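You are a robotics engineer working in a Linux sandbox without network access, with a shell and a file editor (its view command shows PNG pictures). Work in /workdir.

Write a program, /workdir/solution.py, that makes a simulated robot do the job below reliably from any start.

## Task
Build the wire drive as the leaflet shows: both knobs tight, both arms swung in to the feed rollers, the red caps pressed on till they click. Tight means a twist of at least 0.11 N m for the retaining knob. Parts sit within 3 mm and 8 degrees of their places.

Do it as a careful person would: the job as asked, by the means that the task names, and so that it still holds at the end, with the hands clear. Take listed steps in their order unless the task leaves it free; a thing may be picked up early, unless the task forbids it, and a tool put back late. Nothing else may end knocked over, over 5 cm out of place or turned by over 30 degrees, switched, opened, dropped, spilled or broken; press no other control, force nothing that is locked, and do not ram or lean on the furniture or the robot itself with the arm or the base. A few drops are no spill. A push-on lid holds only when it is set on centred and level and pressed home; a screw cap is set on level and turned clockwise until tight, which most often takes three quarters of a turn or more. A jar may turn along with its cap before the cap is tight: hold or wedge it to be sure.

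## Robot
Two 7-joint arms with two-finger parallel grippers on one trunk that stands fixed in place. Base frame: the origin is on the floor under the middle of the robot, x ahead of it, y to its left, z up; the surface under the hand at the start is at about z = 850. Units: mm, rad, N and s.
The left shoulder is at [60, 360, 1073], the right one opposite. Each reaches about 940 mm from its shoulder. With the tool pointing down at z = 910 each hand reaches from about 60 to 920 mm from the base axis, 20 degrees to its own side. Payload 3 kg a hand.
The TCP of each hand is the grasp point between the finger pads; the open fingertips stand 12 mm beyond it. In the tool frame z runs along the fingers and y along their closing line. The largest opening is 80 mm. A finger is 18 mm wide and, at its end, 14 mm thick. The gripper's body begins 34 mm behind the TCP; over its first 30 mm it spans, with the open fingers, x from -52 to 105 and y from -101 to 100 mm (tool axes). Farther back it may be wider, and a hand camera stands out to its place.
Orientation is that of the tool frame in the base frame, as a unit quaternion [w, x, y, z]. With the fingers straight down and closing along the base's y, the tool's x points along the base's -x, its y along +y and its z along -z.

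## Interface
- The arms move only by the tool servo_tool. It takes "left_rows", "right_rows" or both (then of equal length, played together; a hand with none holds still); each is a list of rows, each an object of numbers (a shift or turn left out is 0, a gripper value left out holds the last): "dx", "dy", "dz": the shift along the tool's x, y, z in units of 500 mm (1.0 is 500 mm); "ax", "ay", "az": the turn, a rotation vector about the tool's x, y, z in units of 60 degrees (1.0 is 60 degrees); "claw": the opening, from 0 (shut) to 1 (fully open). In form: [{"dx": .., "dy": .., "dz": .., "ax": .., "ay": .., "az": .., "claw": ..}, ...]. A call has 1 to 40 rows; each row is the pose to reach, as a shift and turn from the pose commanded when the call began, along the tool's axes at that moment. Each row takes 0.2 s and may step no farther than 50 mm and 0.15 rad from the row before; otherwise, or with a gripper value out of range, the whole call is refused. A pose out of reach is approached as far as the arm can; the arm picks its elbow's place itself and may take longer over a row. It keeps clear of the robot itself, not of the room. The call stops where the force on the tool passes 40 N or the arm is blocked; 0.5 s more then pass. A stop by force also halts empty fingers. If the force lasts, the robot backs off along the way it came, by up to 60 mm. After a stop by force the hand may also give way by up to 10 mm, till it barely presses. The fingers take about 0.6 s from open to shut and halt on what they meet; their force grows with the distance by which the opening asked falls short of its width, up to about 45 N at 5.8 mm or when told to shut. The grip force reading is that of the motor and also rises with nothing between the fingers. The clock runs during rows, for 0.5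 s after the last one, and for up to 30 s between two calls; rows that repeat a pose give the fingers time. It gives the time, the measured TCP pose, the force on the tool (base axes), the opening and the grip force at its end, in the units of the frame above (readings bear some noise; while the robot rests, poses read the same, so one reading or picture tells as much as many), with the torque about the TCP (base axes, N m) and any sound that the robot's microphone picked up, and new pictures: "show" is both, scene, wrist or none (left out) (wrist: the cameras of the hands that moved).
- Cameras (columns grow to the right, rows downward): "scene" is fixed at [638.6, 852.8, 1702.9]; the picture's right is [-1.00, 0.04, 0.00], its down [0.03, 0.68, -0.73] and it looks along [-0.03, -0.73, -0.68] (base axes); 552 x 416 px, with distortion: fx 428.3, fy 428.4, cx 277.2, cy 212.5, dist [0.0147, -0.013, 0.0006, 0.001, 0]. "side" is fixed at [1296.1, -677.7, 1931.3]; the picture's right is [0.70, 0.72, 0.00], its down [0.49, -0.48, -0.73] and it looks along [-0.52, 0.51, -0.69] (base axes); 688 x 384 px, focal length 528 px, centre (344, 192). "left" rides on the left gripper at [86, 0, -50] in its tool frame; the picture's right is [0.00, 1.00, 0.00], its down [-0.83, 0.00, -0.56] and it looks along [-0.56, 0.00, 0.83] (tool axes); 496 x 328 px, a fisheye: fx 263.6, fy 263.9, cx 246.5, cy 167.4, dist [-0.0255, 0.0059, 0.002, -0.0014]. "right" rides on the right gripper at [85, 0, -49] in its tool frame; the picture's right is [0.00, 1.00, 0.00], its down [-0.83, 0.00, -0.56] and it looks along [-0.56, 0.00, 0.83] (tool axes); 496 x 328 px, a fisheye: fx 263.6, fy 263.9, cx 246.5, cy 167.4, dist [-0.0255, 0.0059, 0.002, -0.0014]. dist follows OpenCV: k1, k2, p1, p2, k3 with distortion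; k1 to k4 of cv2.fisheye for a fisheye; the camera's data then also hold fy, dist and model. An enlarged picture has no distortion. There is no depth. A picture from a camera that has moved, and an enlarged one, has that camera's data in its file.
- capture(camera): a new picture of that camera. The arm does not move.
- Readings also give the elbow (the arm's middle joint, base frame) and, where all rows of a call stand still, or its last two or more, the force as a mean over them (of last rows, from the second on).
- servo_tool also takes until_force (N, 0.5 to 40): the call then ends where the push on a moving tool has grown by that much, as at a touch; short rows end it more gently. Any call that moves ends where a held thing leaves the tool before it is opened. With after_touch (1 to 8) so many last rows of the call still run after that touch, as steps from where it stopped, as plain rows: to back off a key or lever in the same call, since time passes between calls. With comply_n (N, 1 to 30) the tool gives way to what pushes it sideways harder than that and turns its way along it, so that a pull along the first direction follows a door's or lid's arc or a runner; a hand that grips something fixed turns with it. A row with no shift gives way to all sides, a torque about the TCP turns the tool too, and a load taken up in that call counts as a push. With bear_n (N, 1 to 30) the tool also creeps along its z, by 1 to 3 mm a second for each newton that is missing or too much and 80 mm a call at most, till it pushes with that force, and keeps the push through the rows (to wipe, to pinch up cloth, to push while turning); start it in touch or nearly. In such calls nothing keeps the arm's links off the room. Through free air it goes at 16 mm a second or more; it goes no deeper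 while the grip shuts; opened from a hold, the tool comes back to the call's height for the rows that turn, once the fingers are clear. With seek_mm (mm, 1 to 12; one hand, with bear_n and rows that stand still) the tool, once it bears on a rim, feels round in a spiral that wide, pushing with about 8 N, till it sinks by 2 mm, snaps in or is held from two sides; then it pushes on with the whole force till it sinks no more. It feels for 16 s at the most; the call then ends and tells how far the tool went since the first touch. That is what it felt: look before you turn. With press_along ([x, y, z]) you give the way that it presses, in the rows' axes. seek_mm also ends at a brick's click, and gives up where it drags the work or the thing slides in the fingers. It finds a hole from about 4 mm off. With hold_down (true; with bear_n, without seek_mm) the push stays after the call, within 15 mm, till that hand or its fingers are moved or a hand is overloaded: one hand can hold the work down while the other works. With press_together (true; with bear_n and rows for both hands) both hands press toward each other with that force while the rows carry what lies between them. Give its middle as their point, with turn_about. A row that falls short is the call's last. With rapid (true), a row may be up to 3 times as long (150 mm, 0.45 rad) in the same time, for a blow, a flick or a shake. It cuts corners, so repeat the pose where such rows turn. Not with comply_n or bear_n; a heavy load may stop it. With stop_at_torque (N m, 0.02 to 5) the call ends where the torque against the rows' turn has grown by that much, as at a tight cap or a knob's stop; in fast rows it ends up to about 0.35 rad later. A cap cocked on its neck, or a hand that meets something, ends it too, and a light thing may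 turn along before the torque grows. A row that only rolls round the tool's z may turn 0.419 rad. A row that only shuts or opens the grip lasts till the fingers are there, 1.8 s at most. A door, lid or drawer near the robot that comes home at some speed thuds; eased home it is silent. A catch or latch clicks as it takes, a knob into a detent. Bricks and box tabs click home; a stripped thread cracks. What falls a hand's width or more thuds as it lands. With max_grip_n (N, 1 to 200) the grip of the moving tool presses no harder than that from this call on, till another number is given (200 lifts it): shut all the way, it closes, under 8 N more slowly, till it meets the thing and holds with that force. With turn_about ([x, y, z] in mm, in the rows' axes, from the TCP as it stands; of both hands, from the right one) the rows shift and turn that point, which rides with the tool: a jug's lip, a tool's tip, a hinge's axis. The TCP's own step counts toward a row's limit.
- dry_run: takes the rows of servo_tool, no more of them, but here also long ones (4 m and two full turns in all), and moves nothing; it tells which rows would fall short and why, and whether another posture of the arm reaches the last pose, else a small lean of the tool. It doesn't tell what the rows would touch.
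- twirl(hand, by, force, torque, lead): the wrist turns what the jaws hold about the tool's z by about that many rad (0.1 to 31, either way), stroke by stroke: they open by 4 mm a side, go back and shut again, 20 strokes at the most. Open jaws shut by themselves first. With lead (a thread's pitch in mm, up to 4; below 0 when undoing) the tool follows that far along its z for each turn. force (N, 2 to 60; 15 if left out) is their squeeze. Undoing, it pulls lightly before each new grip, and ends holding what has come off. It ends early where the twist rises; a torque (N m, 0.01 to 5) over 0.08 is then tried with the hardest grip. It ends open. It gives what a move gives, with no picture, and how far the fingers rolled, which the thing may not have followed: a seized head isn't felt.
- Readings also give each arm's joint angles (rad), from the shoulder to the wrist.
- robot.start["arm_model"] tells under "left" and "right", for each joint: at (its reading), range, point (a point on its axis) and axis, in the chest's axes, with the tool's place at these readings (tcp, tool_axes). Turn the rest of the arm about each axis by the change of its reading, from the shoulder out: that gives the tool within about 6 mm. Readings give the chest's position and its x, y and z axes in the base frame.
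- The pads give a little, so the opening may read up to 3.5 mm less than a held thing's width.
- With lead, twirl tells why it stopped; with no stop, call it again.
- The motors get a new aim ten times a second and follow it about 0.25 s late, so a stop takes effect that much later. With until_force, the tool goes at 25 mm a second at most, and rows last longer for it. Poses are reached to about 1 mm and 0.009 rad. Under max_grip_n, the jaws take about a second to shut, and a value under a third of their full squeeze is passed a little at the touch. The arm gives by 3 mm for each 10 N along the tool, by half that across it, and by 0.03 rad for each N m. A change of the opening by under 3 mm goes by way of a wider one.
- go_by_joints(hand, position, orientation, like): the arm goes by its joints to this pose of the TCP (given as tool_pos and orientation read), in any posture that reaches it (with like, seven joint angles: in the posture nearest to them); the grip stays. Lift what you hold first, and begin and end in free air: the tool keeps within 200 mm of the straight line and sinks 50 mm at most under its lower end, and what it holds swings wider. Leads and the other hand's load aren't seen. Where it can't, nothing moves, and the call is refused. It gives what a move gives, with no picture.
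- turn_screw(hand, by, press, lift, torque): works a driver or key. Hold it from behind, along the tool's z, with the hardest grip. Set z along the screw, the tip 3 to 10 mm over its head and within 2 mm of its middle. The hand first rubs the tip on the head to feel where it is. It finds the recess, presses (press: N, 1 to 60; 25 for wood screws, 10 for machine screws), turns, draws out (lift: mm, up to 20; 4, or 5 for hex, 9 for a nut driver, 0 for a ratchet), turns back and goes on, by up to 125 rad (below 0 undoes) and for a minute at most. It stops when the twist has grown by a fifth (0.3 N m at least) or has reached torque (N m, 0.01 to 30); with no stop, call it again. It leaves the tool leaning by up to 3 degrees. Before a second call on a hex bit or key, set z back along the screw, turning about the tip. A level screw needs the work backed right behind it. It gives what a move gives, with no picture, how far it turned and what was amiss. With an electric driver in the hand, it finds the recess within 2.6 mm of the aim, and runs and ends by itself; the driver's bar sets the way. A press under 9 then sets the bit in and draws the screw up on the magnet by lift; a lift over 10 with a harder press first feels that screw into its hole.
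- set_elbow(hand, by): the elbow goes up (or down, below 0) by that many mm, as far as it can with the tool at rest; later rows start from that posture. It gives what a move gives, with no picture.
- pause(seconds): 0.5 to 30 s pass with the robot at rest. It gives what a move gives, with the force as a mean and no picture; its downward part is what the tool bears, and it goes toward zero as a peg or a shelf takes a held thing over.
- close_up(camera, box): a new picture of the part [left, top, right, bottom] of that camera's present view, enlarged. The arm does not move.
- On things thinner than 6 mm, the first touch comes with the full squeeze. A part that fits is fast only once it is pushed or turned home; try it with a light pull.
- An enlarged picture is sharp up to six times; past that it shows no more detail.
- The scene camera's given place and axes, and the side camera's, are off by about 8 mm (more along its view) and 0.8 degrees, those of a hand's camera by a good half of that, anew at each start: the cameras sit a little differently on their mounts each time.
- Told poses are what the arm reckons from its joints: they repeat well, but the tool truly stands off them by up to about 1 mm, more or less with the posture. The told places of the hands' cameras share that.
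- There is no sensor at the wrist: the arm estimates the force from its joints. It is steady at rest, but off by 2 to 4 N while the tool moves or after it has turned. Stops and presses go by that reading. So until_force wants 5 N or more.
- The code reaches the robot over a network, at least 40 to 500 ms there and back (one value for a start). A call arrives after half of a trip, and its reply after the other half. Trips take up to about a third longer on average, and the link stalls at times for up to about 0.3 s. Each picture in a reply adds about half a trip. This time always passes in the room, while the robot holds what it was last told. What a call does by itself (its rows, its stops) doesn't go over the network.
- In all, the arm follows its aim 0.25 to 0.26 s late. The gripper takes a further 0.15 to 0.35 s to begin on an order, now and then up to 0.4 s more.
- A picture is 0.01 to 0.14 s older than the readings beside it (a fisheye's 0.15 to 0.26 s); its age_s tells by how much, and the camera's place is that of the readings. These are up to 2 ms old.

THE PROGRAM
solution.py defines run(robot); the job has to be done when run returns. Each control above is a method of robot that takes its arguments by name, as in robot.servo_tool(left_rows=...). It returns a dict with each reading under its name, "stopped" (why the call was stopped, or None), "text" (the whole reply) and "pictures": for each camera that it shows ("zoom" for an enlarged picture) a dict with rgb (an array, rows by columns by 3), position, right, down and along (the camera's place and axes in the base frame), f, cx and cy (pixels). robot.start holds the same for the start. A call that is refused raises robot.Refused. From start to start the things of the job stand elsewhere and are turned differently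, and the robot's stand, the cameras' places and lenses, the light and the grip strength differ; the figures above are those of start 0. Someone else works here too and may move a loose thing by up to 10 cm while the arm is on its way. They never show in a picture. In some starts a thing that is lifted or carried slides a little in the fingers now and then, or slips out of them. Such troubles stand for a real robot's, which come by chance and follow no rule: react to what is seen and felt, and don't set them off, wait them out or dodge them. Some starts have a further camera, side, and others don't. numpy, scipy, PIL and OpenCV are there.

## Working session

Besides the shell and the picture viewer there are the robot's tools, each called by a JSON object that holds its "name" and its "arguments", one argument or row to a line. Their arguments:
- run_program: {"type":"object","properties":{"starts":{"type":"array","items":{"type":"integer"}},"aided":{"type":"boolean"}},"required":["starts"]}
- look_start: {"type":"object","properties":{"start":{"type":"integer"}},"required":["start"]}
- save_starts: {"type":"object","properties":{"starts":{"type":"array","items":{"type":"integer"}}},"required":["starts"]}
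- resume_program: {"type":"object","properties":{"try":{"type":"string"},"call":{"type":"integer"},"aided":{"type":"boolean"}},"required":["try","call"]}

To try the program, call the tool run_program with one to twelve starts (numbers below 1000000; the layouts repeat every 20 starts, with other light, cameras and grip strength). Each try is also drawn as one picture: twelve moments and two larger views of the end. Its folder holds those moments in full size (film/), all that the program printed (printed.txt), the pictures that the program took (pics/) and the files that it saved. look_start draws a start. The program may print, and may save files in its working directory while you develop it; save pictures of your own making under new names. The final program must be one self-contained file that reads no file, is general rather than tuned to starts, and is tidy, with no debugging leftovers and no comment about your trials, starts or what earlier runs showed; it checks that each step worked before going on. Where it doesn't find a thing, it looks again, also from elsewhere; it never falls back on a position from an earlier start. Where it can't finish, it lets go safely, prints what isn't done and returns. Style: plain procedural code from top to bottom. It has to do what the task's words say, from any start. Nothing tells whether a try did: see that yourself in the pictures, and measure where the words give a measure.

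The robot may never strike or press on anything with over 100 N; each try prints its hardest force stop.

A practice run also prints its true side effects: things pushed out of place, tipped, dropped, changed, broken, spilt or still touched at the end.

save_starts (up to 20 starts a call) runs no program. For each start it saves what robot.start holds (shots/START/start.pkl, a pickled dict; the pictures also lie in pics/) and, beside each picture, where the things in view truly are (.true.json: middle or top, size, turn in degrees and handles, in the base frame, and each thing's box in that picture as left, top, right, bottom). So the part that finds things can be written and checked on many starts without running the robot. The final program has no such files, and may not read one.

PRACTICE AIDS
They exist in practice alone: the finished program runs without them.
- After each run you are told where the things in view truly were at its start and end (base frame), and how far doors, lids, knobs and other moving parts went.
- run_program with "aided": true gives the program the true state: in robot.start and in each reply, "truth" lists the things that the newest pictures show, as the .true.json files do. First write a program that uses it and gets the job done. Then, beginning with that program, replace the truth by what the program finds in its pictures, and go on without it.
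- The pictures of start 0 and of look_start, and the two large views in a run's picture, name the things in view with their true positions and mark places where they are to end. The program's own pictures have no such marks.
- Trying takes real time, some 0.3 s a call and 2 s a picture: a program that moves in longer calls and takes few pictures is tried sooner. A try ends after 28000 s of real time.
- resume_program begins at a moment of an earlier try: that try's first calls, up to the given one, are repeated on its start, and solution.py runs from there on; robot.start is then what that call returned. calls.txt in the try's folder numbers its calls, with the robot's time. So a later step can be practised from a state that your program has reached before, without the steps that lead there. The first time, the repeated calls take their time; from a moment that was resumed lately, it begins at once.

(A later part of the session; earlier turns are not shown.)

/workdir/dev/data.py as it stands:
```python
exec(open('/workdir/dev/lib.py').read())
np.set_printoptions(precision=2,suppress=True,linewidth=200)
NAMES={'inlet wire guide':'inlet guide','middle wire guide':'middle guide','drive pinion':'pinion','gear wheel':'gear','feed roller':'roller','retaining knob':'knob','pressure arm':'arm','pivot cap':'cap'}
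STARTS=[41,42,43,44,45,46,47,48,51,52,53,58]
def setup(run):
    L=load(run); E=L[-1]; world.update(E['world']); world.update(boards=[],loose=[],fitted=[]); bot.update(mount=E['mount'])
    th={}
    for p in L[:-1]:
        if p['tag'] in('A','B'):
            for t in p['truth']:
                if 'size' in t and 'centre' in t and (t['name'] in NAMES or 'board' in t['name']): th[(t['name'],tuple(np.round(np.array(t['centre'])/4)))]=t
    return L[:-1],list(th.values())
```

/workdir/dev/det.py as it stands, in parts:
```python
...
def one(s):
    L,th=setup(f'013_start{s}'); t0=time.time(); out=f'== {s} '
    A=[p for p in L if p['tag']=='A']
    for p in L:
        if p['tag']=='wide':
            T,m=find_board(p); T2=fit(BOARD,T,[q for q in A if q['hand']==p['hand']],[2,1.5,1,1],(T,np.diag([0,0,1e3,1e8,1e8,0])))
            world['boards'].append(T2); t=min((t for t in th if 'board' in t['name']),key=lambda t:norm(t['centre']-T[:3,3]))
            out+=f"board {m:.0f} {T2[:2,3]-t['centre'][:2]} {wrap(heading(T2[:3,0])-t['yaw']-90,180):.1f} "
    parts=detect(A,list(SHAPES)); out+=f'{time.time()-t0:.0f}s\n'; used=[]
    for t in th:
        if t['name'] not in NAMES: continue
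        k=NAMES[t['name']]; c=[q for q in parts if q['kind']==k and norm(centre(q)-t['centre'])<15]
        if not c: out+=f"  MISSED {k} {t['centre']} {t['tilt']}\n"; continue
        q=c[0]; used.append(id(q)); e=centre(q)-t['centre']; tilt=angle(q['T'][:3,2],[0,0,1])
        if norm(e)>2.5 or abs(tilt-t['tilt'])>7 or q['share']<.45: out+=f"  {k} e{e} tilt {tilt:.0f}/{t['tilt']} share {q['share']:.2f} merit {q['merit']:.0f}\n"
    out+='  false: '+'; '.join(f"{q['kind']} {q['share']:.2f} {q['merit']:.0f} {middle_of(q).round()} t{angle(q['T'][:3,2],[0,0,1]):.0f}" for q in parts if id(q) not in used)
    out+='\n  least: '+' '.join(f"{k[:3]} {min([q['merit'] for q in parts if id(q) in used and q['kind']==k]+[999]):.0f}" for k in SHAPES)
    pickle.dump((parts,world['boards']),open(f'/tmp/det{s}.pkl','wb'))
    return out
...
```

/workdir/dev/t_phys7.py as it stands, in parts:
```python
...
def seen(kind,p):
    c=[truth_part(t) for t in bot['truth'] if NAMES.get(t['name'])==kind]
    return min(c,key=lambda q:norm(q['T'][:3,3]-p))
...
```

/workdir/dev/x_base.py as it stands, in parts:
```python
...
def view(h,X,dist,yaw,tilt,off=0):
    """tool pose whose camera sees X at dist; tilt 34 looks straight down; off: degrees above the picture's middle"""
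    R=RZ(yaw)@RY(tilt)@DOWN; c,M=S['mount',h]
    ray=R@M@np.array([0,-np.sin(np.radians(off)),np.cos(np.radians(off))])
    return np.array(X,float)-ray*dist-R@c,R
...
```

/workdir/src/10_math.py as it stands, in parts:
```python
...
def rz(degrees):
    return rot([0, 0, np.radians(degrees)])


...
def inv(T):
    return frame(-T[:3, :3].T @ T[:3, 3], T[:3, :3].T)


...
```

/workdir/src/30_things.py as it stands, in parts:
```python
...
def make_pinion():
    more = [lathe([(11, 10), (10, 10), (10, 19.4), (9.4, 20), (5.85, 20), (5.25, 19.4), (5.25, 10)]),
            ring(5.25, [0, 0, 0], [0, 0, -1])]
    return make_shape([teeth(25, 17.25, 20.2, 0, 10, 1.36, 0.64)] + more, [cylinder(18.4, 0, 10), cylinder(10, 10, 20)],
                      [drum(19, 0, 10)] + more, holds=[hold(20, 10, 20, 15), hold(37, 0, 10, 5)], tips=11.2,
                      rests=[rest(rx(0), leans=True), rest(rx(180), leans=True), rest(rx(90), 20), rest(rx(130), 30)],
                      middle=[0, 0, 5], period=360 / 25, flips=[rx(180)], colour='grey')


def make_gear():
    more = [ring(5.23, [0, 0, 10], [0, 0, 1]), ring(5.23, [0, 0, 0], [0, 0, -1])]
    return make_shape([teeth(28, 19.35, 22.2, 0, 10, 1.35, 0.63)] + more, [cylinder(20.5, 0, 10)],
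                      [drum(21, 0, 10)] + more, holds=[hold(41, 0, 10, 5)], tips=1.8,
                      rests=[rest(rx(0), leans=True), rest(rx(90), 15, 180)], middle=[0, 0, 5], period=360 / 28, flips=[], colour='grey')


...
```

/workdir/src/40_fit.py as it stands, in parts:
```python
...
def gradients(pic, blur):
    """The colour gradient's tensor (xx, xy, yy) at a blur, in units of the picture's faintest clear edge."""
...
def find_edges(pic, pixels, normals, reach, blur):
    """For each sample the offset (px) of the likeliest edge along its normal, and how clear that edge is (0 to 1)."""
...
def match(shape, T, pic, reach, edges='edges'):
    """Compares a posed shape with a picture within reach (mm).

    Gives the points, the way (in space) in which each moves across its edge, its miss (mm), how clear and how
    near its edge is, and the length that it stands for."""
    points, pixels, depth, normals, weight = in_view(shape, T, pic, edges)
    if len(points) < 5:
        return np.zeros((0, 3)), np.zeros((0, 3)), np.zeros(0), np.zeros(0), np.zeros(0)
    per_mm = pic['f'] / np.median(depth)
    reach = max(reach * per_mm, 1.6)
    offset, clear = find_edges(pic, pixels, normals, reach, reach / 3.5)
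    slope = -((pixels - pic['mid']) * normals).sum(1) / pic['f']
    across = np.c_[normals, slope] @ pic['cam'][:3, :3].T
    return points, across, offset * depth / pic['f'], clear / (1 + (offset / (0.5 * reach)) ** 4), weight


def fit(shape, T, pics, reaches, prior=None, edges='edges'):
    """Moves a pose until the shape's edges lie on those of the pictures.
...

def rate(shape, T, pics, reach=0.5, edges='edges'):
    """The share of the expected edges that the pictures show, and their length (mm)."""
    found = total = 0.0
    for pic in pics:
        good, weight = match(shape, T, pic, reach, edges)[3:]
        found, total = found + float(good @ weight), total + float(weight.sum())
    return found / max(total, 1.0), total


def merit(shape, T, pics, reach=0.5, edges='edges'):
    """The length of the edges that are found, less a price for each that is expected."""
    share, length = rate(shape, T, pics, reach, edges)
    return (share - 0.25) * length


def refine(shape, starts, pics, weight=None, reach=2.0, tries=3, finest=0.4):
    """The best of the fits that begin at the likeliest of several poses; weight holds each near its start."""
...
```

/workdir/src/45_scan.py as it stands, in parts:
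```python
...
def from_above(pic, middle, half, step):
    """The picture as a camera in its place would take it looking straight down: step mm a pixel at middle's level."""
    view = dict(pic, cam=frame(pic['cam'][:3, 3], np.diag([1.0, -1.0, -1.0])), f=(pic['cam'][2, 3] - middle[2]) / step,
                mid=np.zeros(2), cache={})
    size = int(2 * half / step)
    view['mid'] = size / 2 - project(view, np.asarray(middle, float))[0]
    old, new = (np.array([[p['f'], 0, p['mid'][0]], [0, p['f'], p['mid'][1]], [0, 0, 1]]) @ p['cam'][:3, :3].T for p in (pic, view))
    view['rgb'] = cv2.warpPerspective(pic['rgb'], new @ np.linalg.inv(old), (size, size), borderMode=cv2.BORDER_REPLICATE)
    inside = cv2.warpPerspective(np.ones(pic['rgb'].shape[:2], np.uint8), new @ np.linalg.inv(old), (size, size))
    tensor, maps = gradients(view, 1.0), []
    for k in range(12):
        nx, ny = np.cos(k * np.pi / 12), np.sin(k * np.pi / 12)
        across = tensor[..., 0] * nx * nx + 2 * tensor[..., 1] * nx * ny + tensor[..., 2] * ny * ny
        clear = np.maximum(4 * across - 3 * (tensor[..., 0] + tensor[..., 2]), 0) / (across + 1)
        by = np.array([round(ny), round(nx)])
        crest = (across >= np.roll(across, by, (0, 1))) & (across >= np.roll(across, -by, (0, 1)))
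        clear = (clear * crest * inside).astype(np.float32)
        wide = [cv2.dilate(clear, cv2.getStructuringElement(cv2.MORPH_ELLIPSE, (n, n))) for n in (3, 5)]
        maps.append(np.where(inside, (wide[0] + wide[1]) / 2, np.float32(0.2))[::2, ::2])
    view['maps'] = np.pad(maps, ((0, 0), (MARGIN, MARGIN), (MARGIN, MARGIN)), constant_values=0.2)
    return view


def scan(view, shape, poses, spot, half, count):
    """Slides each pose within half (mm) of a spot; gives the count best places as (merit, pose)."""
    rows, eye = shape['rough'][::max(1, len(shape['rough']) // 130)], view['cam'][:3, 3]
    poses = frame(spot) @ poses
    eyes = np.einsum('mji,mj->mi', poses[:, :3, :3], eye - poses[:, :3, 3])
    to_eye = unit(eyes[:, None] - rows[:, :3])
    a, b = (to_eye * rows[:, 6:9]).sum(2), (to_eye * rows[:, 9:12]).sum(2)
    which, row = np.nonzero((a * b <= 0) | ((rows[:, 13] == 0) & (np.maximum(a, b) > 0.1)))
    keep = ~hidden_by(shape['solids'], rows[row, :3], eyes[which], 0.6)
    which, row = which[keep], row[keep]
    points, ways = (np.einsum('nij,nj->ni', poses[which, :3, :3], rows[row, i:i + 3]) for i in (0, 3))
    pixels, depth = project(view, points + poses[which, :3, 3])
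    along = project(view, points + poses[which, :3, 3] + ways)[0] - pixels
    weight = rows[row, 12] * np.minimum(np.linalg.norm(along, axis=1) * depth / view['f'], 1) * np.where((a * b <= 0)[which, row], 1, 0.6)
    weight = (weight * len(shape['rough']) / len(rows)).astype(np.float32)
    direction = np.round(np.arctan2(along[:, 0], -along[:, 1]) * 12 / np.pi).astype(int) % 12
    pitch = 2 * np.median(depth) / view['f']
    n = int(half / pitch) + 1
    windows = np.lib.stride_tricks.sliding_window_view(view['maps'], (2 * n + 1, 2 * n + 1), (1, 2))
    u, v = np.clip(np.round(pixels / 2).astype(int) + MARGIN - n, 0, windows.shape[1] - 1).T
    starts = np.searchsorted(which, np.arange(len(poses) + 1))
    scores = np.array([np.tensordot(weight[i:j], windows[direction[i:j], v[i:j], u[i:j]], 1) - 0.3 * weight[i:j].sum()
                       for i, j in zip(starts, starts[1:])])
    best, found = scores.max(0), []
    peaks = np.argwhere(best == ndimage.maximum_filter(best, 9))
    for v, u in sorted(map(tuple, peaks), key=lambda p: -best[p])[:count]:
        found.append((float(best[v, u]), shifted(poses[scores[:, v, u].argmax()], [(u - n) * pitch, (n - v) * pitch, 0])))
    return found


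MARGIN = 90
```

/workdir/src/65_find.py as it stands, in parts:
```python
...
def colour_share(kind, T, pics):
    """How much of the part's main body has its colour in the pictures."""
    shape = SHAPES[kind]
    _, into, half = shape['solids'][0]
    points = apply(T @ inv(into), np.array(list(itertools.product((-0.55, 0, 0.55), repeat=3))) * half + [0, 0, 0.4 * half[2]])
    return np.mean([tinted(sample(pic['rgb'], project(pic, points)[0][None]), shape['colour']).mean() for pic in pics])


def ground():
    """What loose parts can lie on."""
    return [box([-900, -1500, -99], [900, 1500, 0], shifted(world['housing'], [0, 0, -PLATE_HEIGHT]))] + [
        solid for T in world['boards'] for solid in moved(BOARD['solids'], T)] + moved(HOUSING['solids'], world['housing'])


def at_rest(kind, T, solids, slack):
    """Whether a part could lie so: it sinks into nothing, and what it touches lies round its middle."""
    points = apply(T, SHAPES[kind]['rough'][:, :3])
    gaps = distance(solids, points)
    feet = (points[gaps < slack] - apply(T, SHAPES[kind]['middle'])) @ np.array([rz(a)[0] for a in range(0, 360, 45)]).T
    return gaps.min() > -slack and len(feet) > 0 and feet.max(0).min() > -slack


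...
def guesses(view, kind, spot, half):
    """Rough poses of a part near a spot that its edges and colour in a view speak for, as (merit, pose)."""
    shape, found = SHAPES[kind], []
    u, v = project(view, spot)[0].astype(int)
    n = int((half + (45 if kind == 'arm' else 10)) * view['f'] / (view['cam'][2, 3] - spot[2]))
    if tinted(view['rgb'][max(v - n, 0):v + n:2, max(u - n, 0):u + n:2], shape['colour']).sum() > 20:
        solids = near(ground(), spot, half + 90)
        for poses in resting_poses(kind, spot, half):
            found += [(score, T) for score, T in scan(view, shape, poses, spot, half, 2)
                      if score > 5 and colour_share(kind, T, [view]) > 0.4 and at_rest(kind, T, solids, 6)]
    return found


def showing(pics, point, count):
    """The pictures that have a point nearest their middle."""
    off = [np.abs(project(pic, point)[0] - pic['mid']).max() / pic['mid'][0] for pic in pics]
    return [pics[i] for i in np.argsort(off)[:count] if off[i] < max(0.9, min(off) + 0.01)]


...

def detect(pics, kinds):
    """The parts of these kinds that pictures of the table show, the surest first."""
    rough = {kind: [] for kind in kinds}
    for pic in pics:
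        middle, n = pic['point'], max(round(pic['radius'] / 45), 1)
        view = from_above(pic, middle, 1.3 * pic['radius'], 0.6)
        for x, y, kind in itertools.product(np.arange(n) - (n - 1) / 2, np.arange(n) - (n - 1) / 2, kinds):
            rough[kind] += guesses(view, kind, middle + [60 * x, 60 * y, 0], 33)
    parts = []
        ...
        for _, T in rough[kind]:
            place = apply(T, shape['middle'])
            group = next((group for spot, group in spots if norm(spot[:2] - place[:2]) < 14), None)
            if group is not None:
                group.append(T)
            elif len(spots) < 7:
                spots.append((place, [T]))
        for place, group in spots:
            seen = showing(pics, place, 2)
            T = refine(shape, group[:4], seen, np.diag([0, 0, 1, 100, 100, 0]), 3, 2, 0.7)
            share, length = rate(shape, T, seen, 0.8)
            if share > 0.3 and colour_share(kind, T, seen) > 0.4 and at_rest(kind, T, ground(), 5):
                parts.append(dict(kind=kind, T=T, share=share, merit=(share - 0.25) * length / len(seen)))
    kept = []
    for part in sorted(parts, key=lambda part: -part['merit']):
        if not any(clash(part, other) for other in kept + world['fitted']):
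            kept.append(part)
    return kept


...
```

View /workdir/m.png

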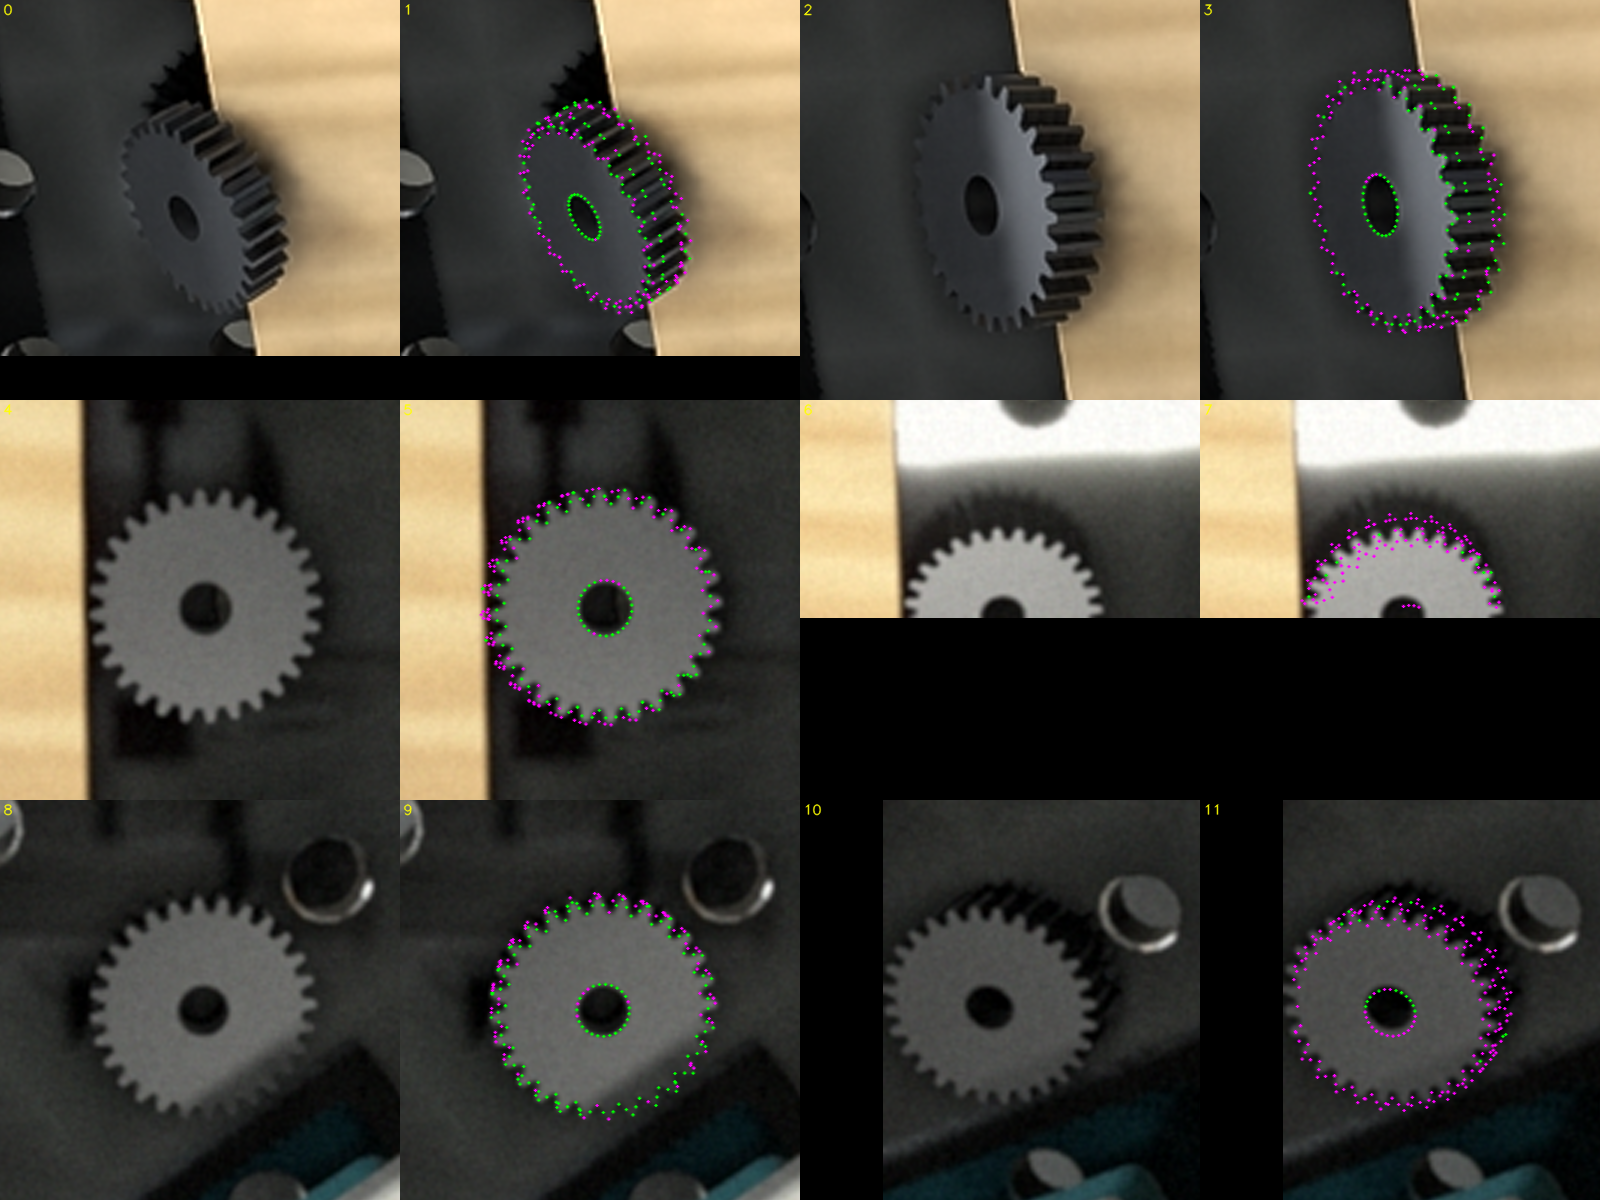

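```bash
cd /workdir && export OMP_NUM_THREADS=1 OPENBLAS_NUM_THREADS=1; python - <<'E'
s=open('src/40_fit.py').read()
s=s.replace("""    reach = max(reach * per_mm, 1.6)
    offset, clear = find_edges(pic, pixels, normals, reach, reach / 3.5)
""","""    soft = shape.get('soft', 0) * per_mm * (edges == 'rough')
    reach = max(reach * per_mm, soft, 1.6)
    offset, clear = find_edges(pic, pixels, normals, reach, max(reach / 3.5, soft))
""")
i=s.index('def rate('); j=s.index('def merit(')
s=s[:i]+'''def rate(shape, T, pics, reach=0.5, edges='edges'):
    """The share of the expected edges that the pictures show, and their length (mm).

    The direction in which the fewest are found counts for half, so that stripes alone do not pass."""
    found = total = 0.0
    for pic in pics:
        across, _, good, weight = match(shape, T, pic, reach, edges)[1:]
        ways = (across @ pic['cam'][:3, :2] @ np.array([rz(a)[:2, 0] for a in range(0, 180, 15)]).T) ** 4
        worst = ((good * weight) @ ways / (weight @ ways + 1)).min()
        found, total = found + (good @ weight + worst * weight.sum()) / 2, total + weight.sum()
    return float(found / max(total, 1.0)), float(total)


'''+s[j:]
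s=s.replace("return (share - 0.25) * length","return (share - 0.2) * length")
open('src/40_fit.py','w').write(s)

s=open('src/45_scan.py').read()
i=s.index("    inside = cv2.warp"); j=s.index('def scan(')
s=s[:i]+'''    view['inside'] = cv2.warpPerspective(np.ones(pic['rgb'].shape[:2], np.uint8), new @ np.linalg.inv(old), (size, size))
    return dict(view, step=step, maps={})


def edge_maps(view, blur):
    """For each of twelve directions, how near each place of a view is to a clear edge; at half the view's size."""
    if blur not in view['maps']:
        tensor, maps = gradients(view, blur), []
        for k in range(12):
            nx, ny = np.cos(k * np.pi / 12), np.sin(k * np.pi / 12)
            across = tensor[..., 0] * nx * nx + 2 * tensor[..., 1] * nx * ny + tensor[..., 2] * ny * ny
            clear = np.maximum(4 * across - 3 * (tensor[..., 0] + tensor[..., 2]), 0) / (across + 1)
            by = np.array([round(ny), round(nx)])
            crest = (across >= np.roll(across, by, (0, 1))) & (across >= np.roll(across, -by, (0, 1)))
            clear = (clear * crest * view['inside']).astype(np.float32)
            wide = [cv2.dilate(clear, cv2.getStructuringElement(cv2.MORPH_ELLIPSE, (n, n))) for n in (3, 5)]
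            maps.append(np.where(view['inside'], (wide[0] + wide[1]) / 2, np.float32(0.2))[::2, ::2])
        view['maps'][blur] = np.pad(maps, ((0, 0), (MARGIN, MARGIN), (MARGIN, MARGIN)), constant_values=0.2)
    return view['maps'][blur]


'''+s[j:]
s=s.replace("    windows = np.lib.stride_tricks.sliding_window_view(view['maps'], (2","    maps = edge_maps(view, max(shape.get('soft', 0) / view['step'], 1.0))\n    windows = np.lib.stride_tricks.sliding_window_view(maps, (2")
open('src/45_scan.py','w').write(s)

s=open('src/30_things.py').read()
s=s.replace("period=360 / 25,","period=360 / 25, soft=1.6,").replace("period=360 / 28,","period=360 / 28, soft=1.6,")
open('src/30_things.py','w').write(s)

s=open('src/65_find.py').read()
s=s.replace('''            found += [(score, T) for score, T in scan(view, shape, poses, spot, half, 2)
                      if score > 5 and''','''            found += [(merit(shape, T, [view], 2, 'rough'), T) for score, T in scan(view, shape, poses, spot, half, 2)
                      if score > 5 and''')
i=s.index("            seen = showing(pics, place, 2)"); j=s.index("    kept = []")
s=s[:i]+'''            seen = showing(pics, place, 2)
            fits = [refine(shape, [T], seen[:1], np.diag([0, 0, 3, 300, 300, 0]), 3, 1, 0.7) for T in group[:3]]
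            (score, share), T = max(((judge(shape, T, seen, 0.8), T) for T in fits), key=lambda fit: fit[0])
            if share > 0.25 and colour_share(kind, T, seen) > 0.4 and at_rest(kind, T, ground(), 5):
                parts.append(dict(kind=kind, T=T, share=share, merit=score))
'''+s[j:]
s=s.replace('''def detect(''','''def judge(shape, T, pics, reach):
    """A pose's merit and the share of its edges found, where each picture may be a little off by itself."""
    rates = []
    for pic in pics:
        along = pic['cam'][:3, 2]
        weight = np.diag([0.3] * 3 + [1e6] * 3)
        weight[:3, :3] += 10 * np.outer(along, along)
        eased = fit(shape, T, [pic], [2.5 * reach, 1.7 * reach, reach], (T, weight))
        rates += [rate(shape, eased, [pic], reach, edges) for edges in ('edges', 'rough')]
    share, length = np.array(rates).T
    return float(np.mean((share - 0.2) * length)), float(share.mean())


def detect(''')
open('src/65_find.py','w').write(s)
E
sed -i "s/-t\['yaw'\]-90,180/-t['yaw'],180/" dev/det.py; python dev/det.py
```

```text
== 41 board 523 [ 1.12 -1.  ] 0.1 board 380 [0.85 0.35] 0.5 11s
  pinion e[-0.96  0.25  0.74] tilt 38/37 share 0.44 merit 101
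  cap e[ 3.2  -0.23  2.57] tilt 125/88 share 0.28 merit 11
  false: middle guide 0.41 33 [669. 351. 873.] t94; gear 0.36 31 [ 469. -493.  887.] t86; middle guide 0.34 23 [ 652. -487.  875.] t87; knob 0.28 21 [398. 349. 856.] t178; roller 0.31 14 [567.  43. 919.] t92; roller 0.35 13 [ 591. -208.  919.] t87
  least: inl 81 mid 79 pin 101 gea 76 rol 72 kno 67 arm 179 cap 11
== 42 board 280 [-0.84 -0.9 ] -0.4 board 364 [0.74 1.19] -0.0 12s
  MISSED pinion [495.0, 256.0, 870.0] 51
  arm e[ 0.66 -0.82 -2.38] tilt 30/31 share 0.62 merit 177
  knob e[-0.09 -1.02  0.84] tilt 1/0 share 0.41 merit 40
  false: middle guide 0.40 35 [711. 370. 879.] t90; knob 0.35 27 [ 460. -423.  880.] t89; middle guide 0.41 26 [543. 364. 881.] t5; middle guide 0.35 23 [ 691. -420.  879.] t91; middle guide 0.40 21 [ 614. -158.  916.] t1; middle guide 0.37 21 [626. 363. 880.] t89; middle guide 0.33 17 [666. 368. 881.] t1; gear 0.31 13 [ 494. -436.  887.] t91; roller 0.29 10 [ 456. -253.  885.] t85
  least: inl 83 mid 58 pin 999 gea 69 rol 67 kno 40 arm 119 cap 43
== 43 board 401 [ 0.78 -0.71] -0.3 board 446 [ 0.25 -1.27] -0.4 13s
  MISSED pinion [700.0, 351.0, 876.0] 0
  gear e[-1.5   0.09  0.48] tilt 14/0 share 0.32 merit 25
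  gear e[-0.15 -1.15  0.72] tilt 1/0 share 0.39 merit 64
  MISSED roller [606.0, -375.0, 872.0] 0
  false: middle guide 0.45 39 [509. 407. 873.] t94; roller 0.42 34 [710. 428. 885.] t90; middle guide 0.36 30 [511. 236. 873.] t95; gear 0.34 30 [565. 425. 887.] t90; middle guide 0.35 25 [ 493. -376.  874.] t91; middle guide 0.43 23 [ 613. -108.  915.] t0; roller 0.31 17 [ 640. -109.  919.] t88; gear 0.27 15 [542. 425. 887.] t90
  least: inl 63 mid 68 pin 999 gea 25 rol 78 kno 76 arm 165 cap 55
== 44 board 372 [-1.45 -1.45] -0.5 board 596 [ 0.44 -0.43] -0.1 13s
  MISSED pinion [521.0, 265.0, 876.0] 0
  gear e[-0.36  0.6   0.55] tilt 1/0 share 0.37 merit 52
  roller e[-0.89  0.2   6.52] tilt 9/0 share 0.52 merit 73
  gear e[ 0.06 -0.32  1.36] tilt 24/23 share 0.45 merit 84
  roller e[-1.84 -0.98 -0.04] tilt 5/0 share 0.40 merit 48
  MISSED arm [444.0, -276.0, 875.0] 25
  cap e[ 0.41 -0.97  0.2 ] tilt 1/0 share 0.43 merit 33
  false: gear 0.41 45 [ 678. -340.  886.] t90; middle guide 0.44 38 [ 464. -335.  871.] t104; middle guide 0.40 37 [ 644. -330.  875.] t90; middle guide 0.40 31 [ 616. -330.  879.] t90; middle guide 0.35 28 [ 463. -164.  873.] t94; roller 0.29 22 [ 422. -276.  862.] t16; roller 0.36 18 [508. 192. 918.] t92; knob 0.26 17 [400. -51. 856.] t177; roller 0.34 17 [ 672. -351.  869.] t90; middle guide 0.35 17 [563. -59. 913.] t90; roller 0.33 16 [676. 477. 869.] t91
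  least: inl 68 mid 63 pin 999 gea 52 rol 48 kno 66 arm 194 cap 33
== 45 board 413 [-0.22 -0.99] -0.2 board 563 [ 0.33 -0.25] 0.0 11s
  pinion e[ 0.1  -0.23  0.74] tilt 0/0 share 0.41 merit 90
  gear e[-0.06 -0.46  2.7 ] tilt 42/42 share 0.57 merit 121
  knob e[0.43 0.05 1.93] tilt 177/180 share 0.42 merit 73
  false: middle guide 0.52 58 [557. 402. 872.] t101; middle guide 0.42 41 [ 726. -387.  875.] t89; gear 0.37 30 [770. 420. 872.] t88; middle guide 0.37 27 [ 780. -388.  875.] t89; middle guide 0.34 26 [775. 400. 875.] t89; middle guide 0.34 24 [593. 407. 881.] t89; knob 0.28 21 [ 499. -250.  857.] t179; middle guide 0.30 19 [ 671. -105.  909.] t89; knob 0.27 8 [698. 408. 881.] t88
  least: inl 55 mid 56 pin 90 gea 98 rol 73 kno 73 arm 148 cap 55
== 46 board 412 [0.52 0.57] -0.2 board 575 [0.63 0.68] 0.4 11s
  MISSED pinion [543.0, 1.0, 860.0] 0
  MISSED gear [768.0, 327.0, 871.0] 0
  knob e[-0.24  1.44  0.75] tilt 178/180 share 0.36 merit 66
  false: middle guide 0.42 35 [ 769. -381.  876.] t86; middle guide 0.40 32 [ 554. -381.  876.] t88; gear 0.33 29 [ 772. -399.  871.] t89; middle guide 0.37 27 [ 708. -379.  880.] t89; middle guide 0.31 16 [596. 418. 879.] t92; roller 0.32 15 [ 570. -400.  885.] t89; middle guide 0.28 8 [670. 424. 882.] t0; gear 0.26 6 [ 680. -399.  871.] t89
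  least: inl 92 mid 72 pin 999 gea 85 rol 111 kno 66 arm 181 cap 65
== 47 board 467 [-0.16  0.42] -0.3 board 507 [-0.3   0.23] -0.4 13s
  middle guide e[0.71 0.04 0.48] tilt 7/0 share 0.42 merit 36
  MISSED gear [679.0, 415.0, 865.0] 32
  gear e[-0.36 -0.2   1.13] tilt 7/0 share 0.26 merit 10
  false: middle guide 0.47 51 [505. 403. 875.] t91; middle guide 0.44 39 [ 533. -404.  875.] t88; middle guide 0.38 30 [729. 386. 876.] t88; middle guide 0.35 27 [ 688. -406.  874.] t94; roller 0.36 24 [ 641. -109.  869.] t92; middle guide 0.29 18 [ 742. -408.  875.] t90; knob 0.27 13 [455. -98. 865.] t90; roller 0.28 9 [633. 414. 869.] t88; roller 0.26 7 [616. 142. 919.] t93; middle guide 0.25 5 [ 611. -108.  866.] t3
  least: inl 119 mid 36 pin 117 gea 10 rol 94 kno 72 arm 178 cap 66
== 48 board 306 [ 0.18 -1.23] 0.0 board 531 [-0.37  0.5 ] -0.2 13s
  MISSED pinion [578.0, 230.0, 860.0] 0
  MISSED gear [650.0, 250.0, 868.0] 43
  roller e[-0.99 -0.95  2.13] tilt 46/46 share 0.63 merit 98
  gear e[-0.16  0.69  0.42] tilt 1/0 share 0.39 merit 68
  cap e[-0.14  0.37  3.08] tilt 3/0 share 0.75 merit 67
  knob e[-0.49  0.19  3.45] tilt 4/0 share 0.32 merit 42
  false: middle guide 0.52 59 [582. 442. 873.] t96; middle guide 0.43 36 [ 769. -333.  875.] t86; middle guide 0.38 34 [ 595. -331.  875.] t89; knob 0.29 26 [499. 452. 856.] t178; knob 0.30 24 [500. -50. 856.] t177; gear 0.33 22 [ 598. -351.  871.] t90; gear 0.32 21 [ 754. -351.  887.] t90; middle guide 0.30 20 [624. 441. 875.] t89; middle guide 0.33 20 [667. 443. 874.] t90; roller 0.31 16 [ 680. -352.  869.] t90; roller 0.26 6 [604. -47. 918.] t91
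  least: inl 103 mid 63 pin 999 gea 68 rol 98 kno 42 arm 165 cap 56
== 51 board 328 [ 0.92 -0.88] -0.0 board 499 [ 0.09 -0.31] 0.1 14s
  inlet guide e[-1.05 -0.63  0.62] tilt 90/90 share 0.37 merit 36
  pinion e[-0.29 -0.22  0.48] tilt 1/0 share 0.39 merit 82
  gear e[ 1.04 -0.93  0.75] tilt 11/0 share 0.39 merit 42
  false: middle guide 0.45 46 [567. 308. 875.] t89; middle guide 0.37 33 [793. 296. 874.] t92; middle guide 0.37 32 [559. 139. 874.] t93; knob 0.35 27 [ 604. -195.  914.] t92; gear 0.28 25 [ 761. -500.  871.] t87; middle guide 0.33 18 [730. 308. 882.] t3; roller 0.33 16 [ 626. -501.  869.] t86; middle guide 0.27 12 [651. 311. 878.] t94
  least: inl 36 mid 100 pin 82 gea 42 rol 62 kno 70 arm 179 cap 64
== 52 board 453 [-0.64 -0.56] -0.2 board 444 [ 0.73 -0.25] -0.2 14s
  gear e[ 1.04 -0.05  0.06] tilt 7/0 share 0.46 merit 69
  false: middle guide 0.42 36 [ 785. -281.  879.] t91; gear 0.37 28 [769. 519. 871.] t90; middle guide 0.31 20 [670. 499. 874.] t91; middle guide 0.31 16 [698. 500. 874.] t90; roller 0.34 15 [604. 241. 918.] t93; knob 0.28 14 [ 568. -290.  881.] t88; roller 0.30 12 [617. 520. 868.] t91; middle guide 0.28 12 [ 742. -283.  872.] t99
  least: inl 100 mid 90 pin 136 gea 69 rol 83 kno 86 arm 171 cap 66
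== 53 board 473 [ 0.34 -0.33] -0.0 board 259 [ 0.67 -0.41] -0.7 16s
  pinion e[-0.04 -0.62  0.8 ] tilt 5/0 share 0.34 merit 45
  MISSED gear [669.0, 212.0, 867.0] 39
  gear e[ 0.52 -0.83  0.33] tilt 2/0 share 0.30 merit 32
  false: middle guide 0.40 32 [ 503. -382.  875.] t88; gear 0.32 24 [ 568. -401.  872.] t89; roller 0.36 19 [ 640. -109.  919.] t88; knob 0.29 18 [ 458. -101.  864.] t88; gear 0.28 16 [ 614. -400.  871.] t89; middle guide 0.31 14 [610. 404. 881.] t7; middle guide 0.30 9 [634. 408. 881.] t2; roller 0.29 6 [ 659. -401.  869.] t89
  least: inl 61 mid 33 pin 45 gea 32 rol 89 kno 81 arm 95 cap 59
== 58 board 545 [ 0.16 -0.5 ] 0.0 board 466 [ 0.31 -0.14] -0.0 17s
  pinion e[ 0.29 -0.04  0.27] tilt 0/0 share 0.36 merit 72
  MISSED gear [719.0, 146.0, 863.0] 24
  gear e[-0.4   0.69 -0.54] tilt 43/43 share 0.39 merit 73
  roller e[ 0.31 -0.77  0.12] tilt 5/0 share 0.27 merit 44
  cap e[-0.41 -0.52  2.56] tilt 0/0 share 0.67 merit 65
  false: middle guide 0.42 41 [785. 352. 872.] t99; middle guide 0.46 41 [557. 352. 873.] t94; gear 0.36 37 [ 755. -449.  888.] t89; gear 0.38 36 [ 557. -449.  886.] t89; middle guide 0.40 32 [ 543. -431.  875.] t88; middle guide 0.30 16 [ 678. -155.  866.] t4; knob 0.29 16 [749. 359. 881.] t87; knob 0.30 7 [690. 359. 881.] t87
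  least: inl 96 mid 76 pin 72 gea 73 rol 44 kno 79 arm 212 cap 61
```

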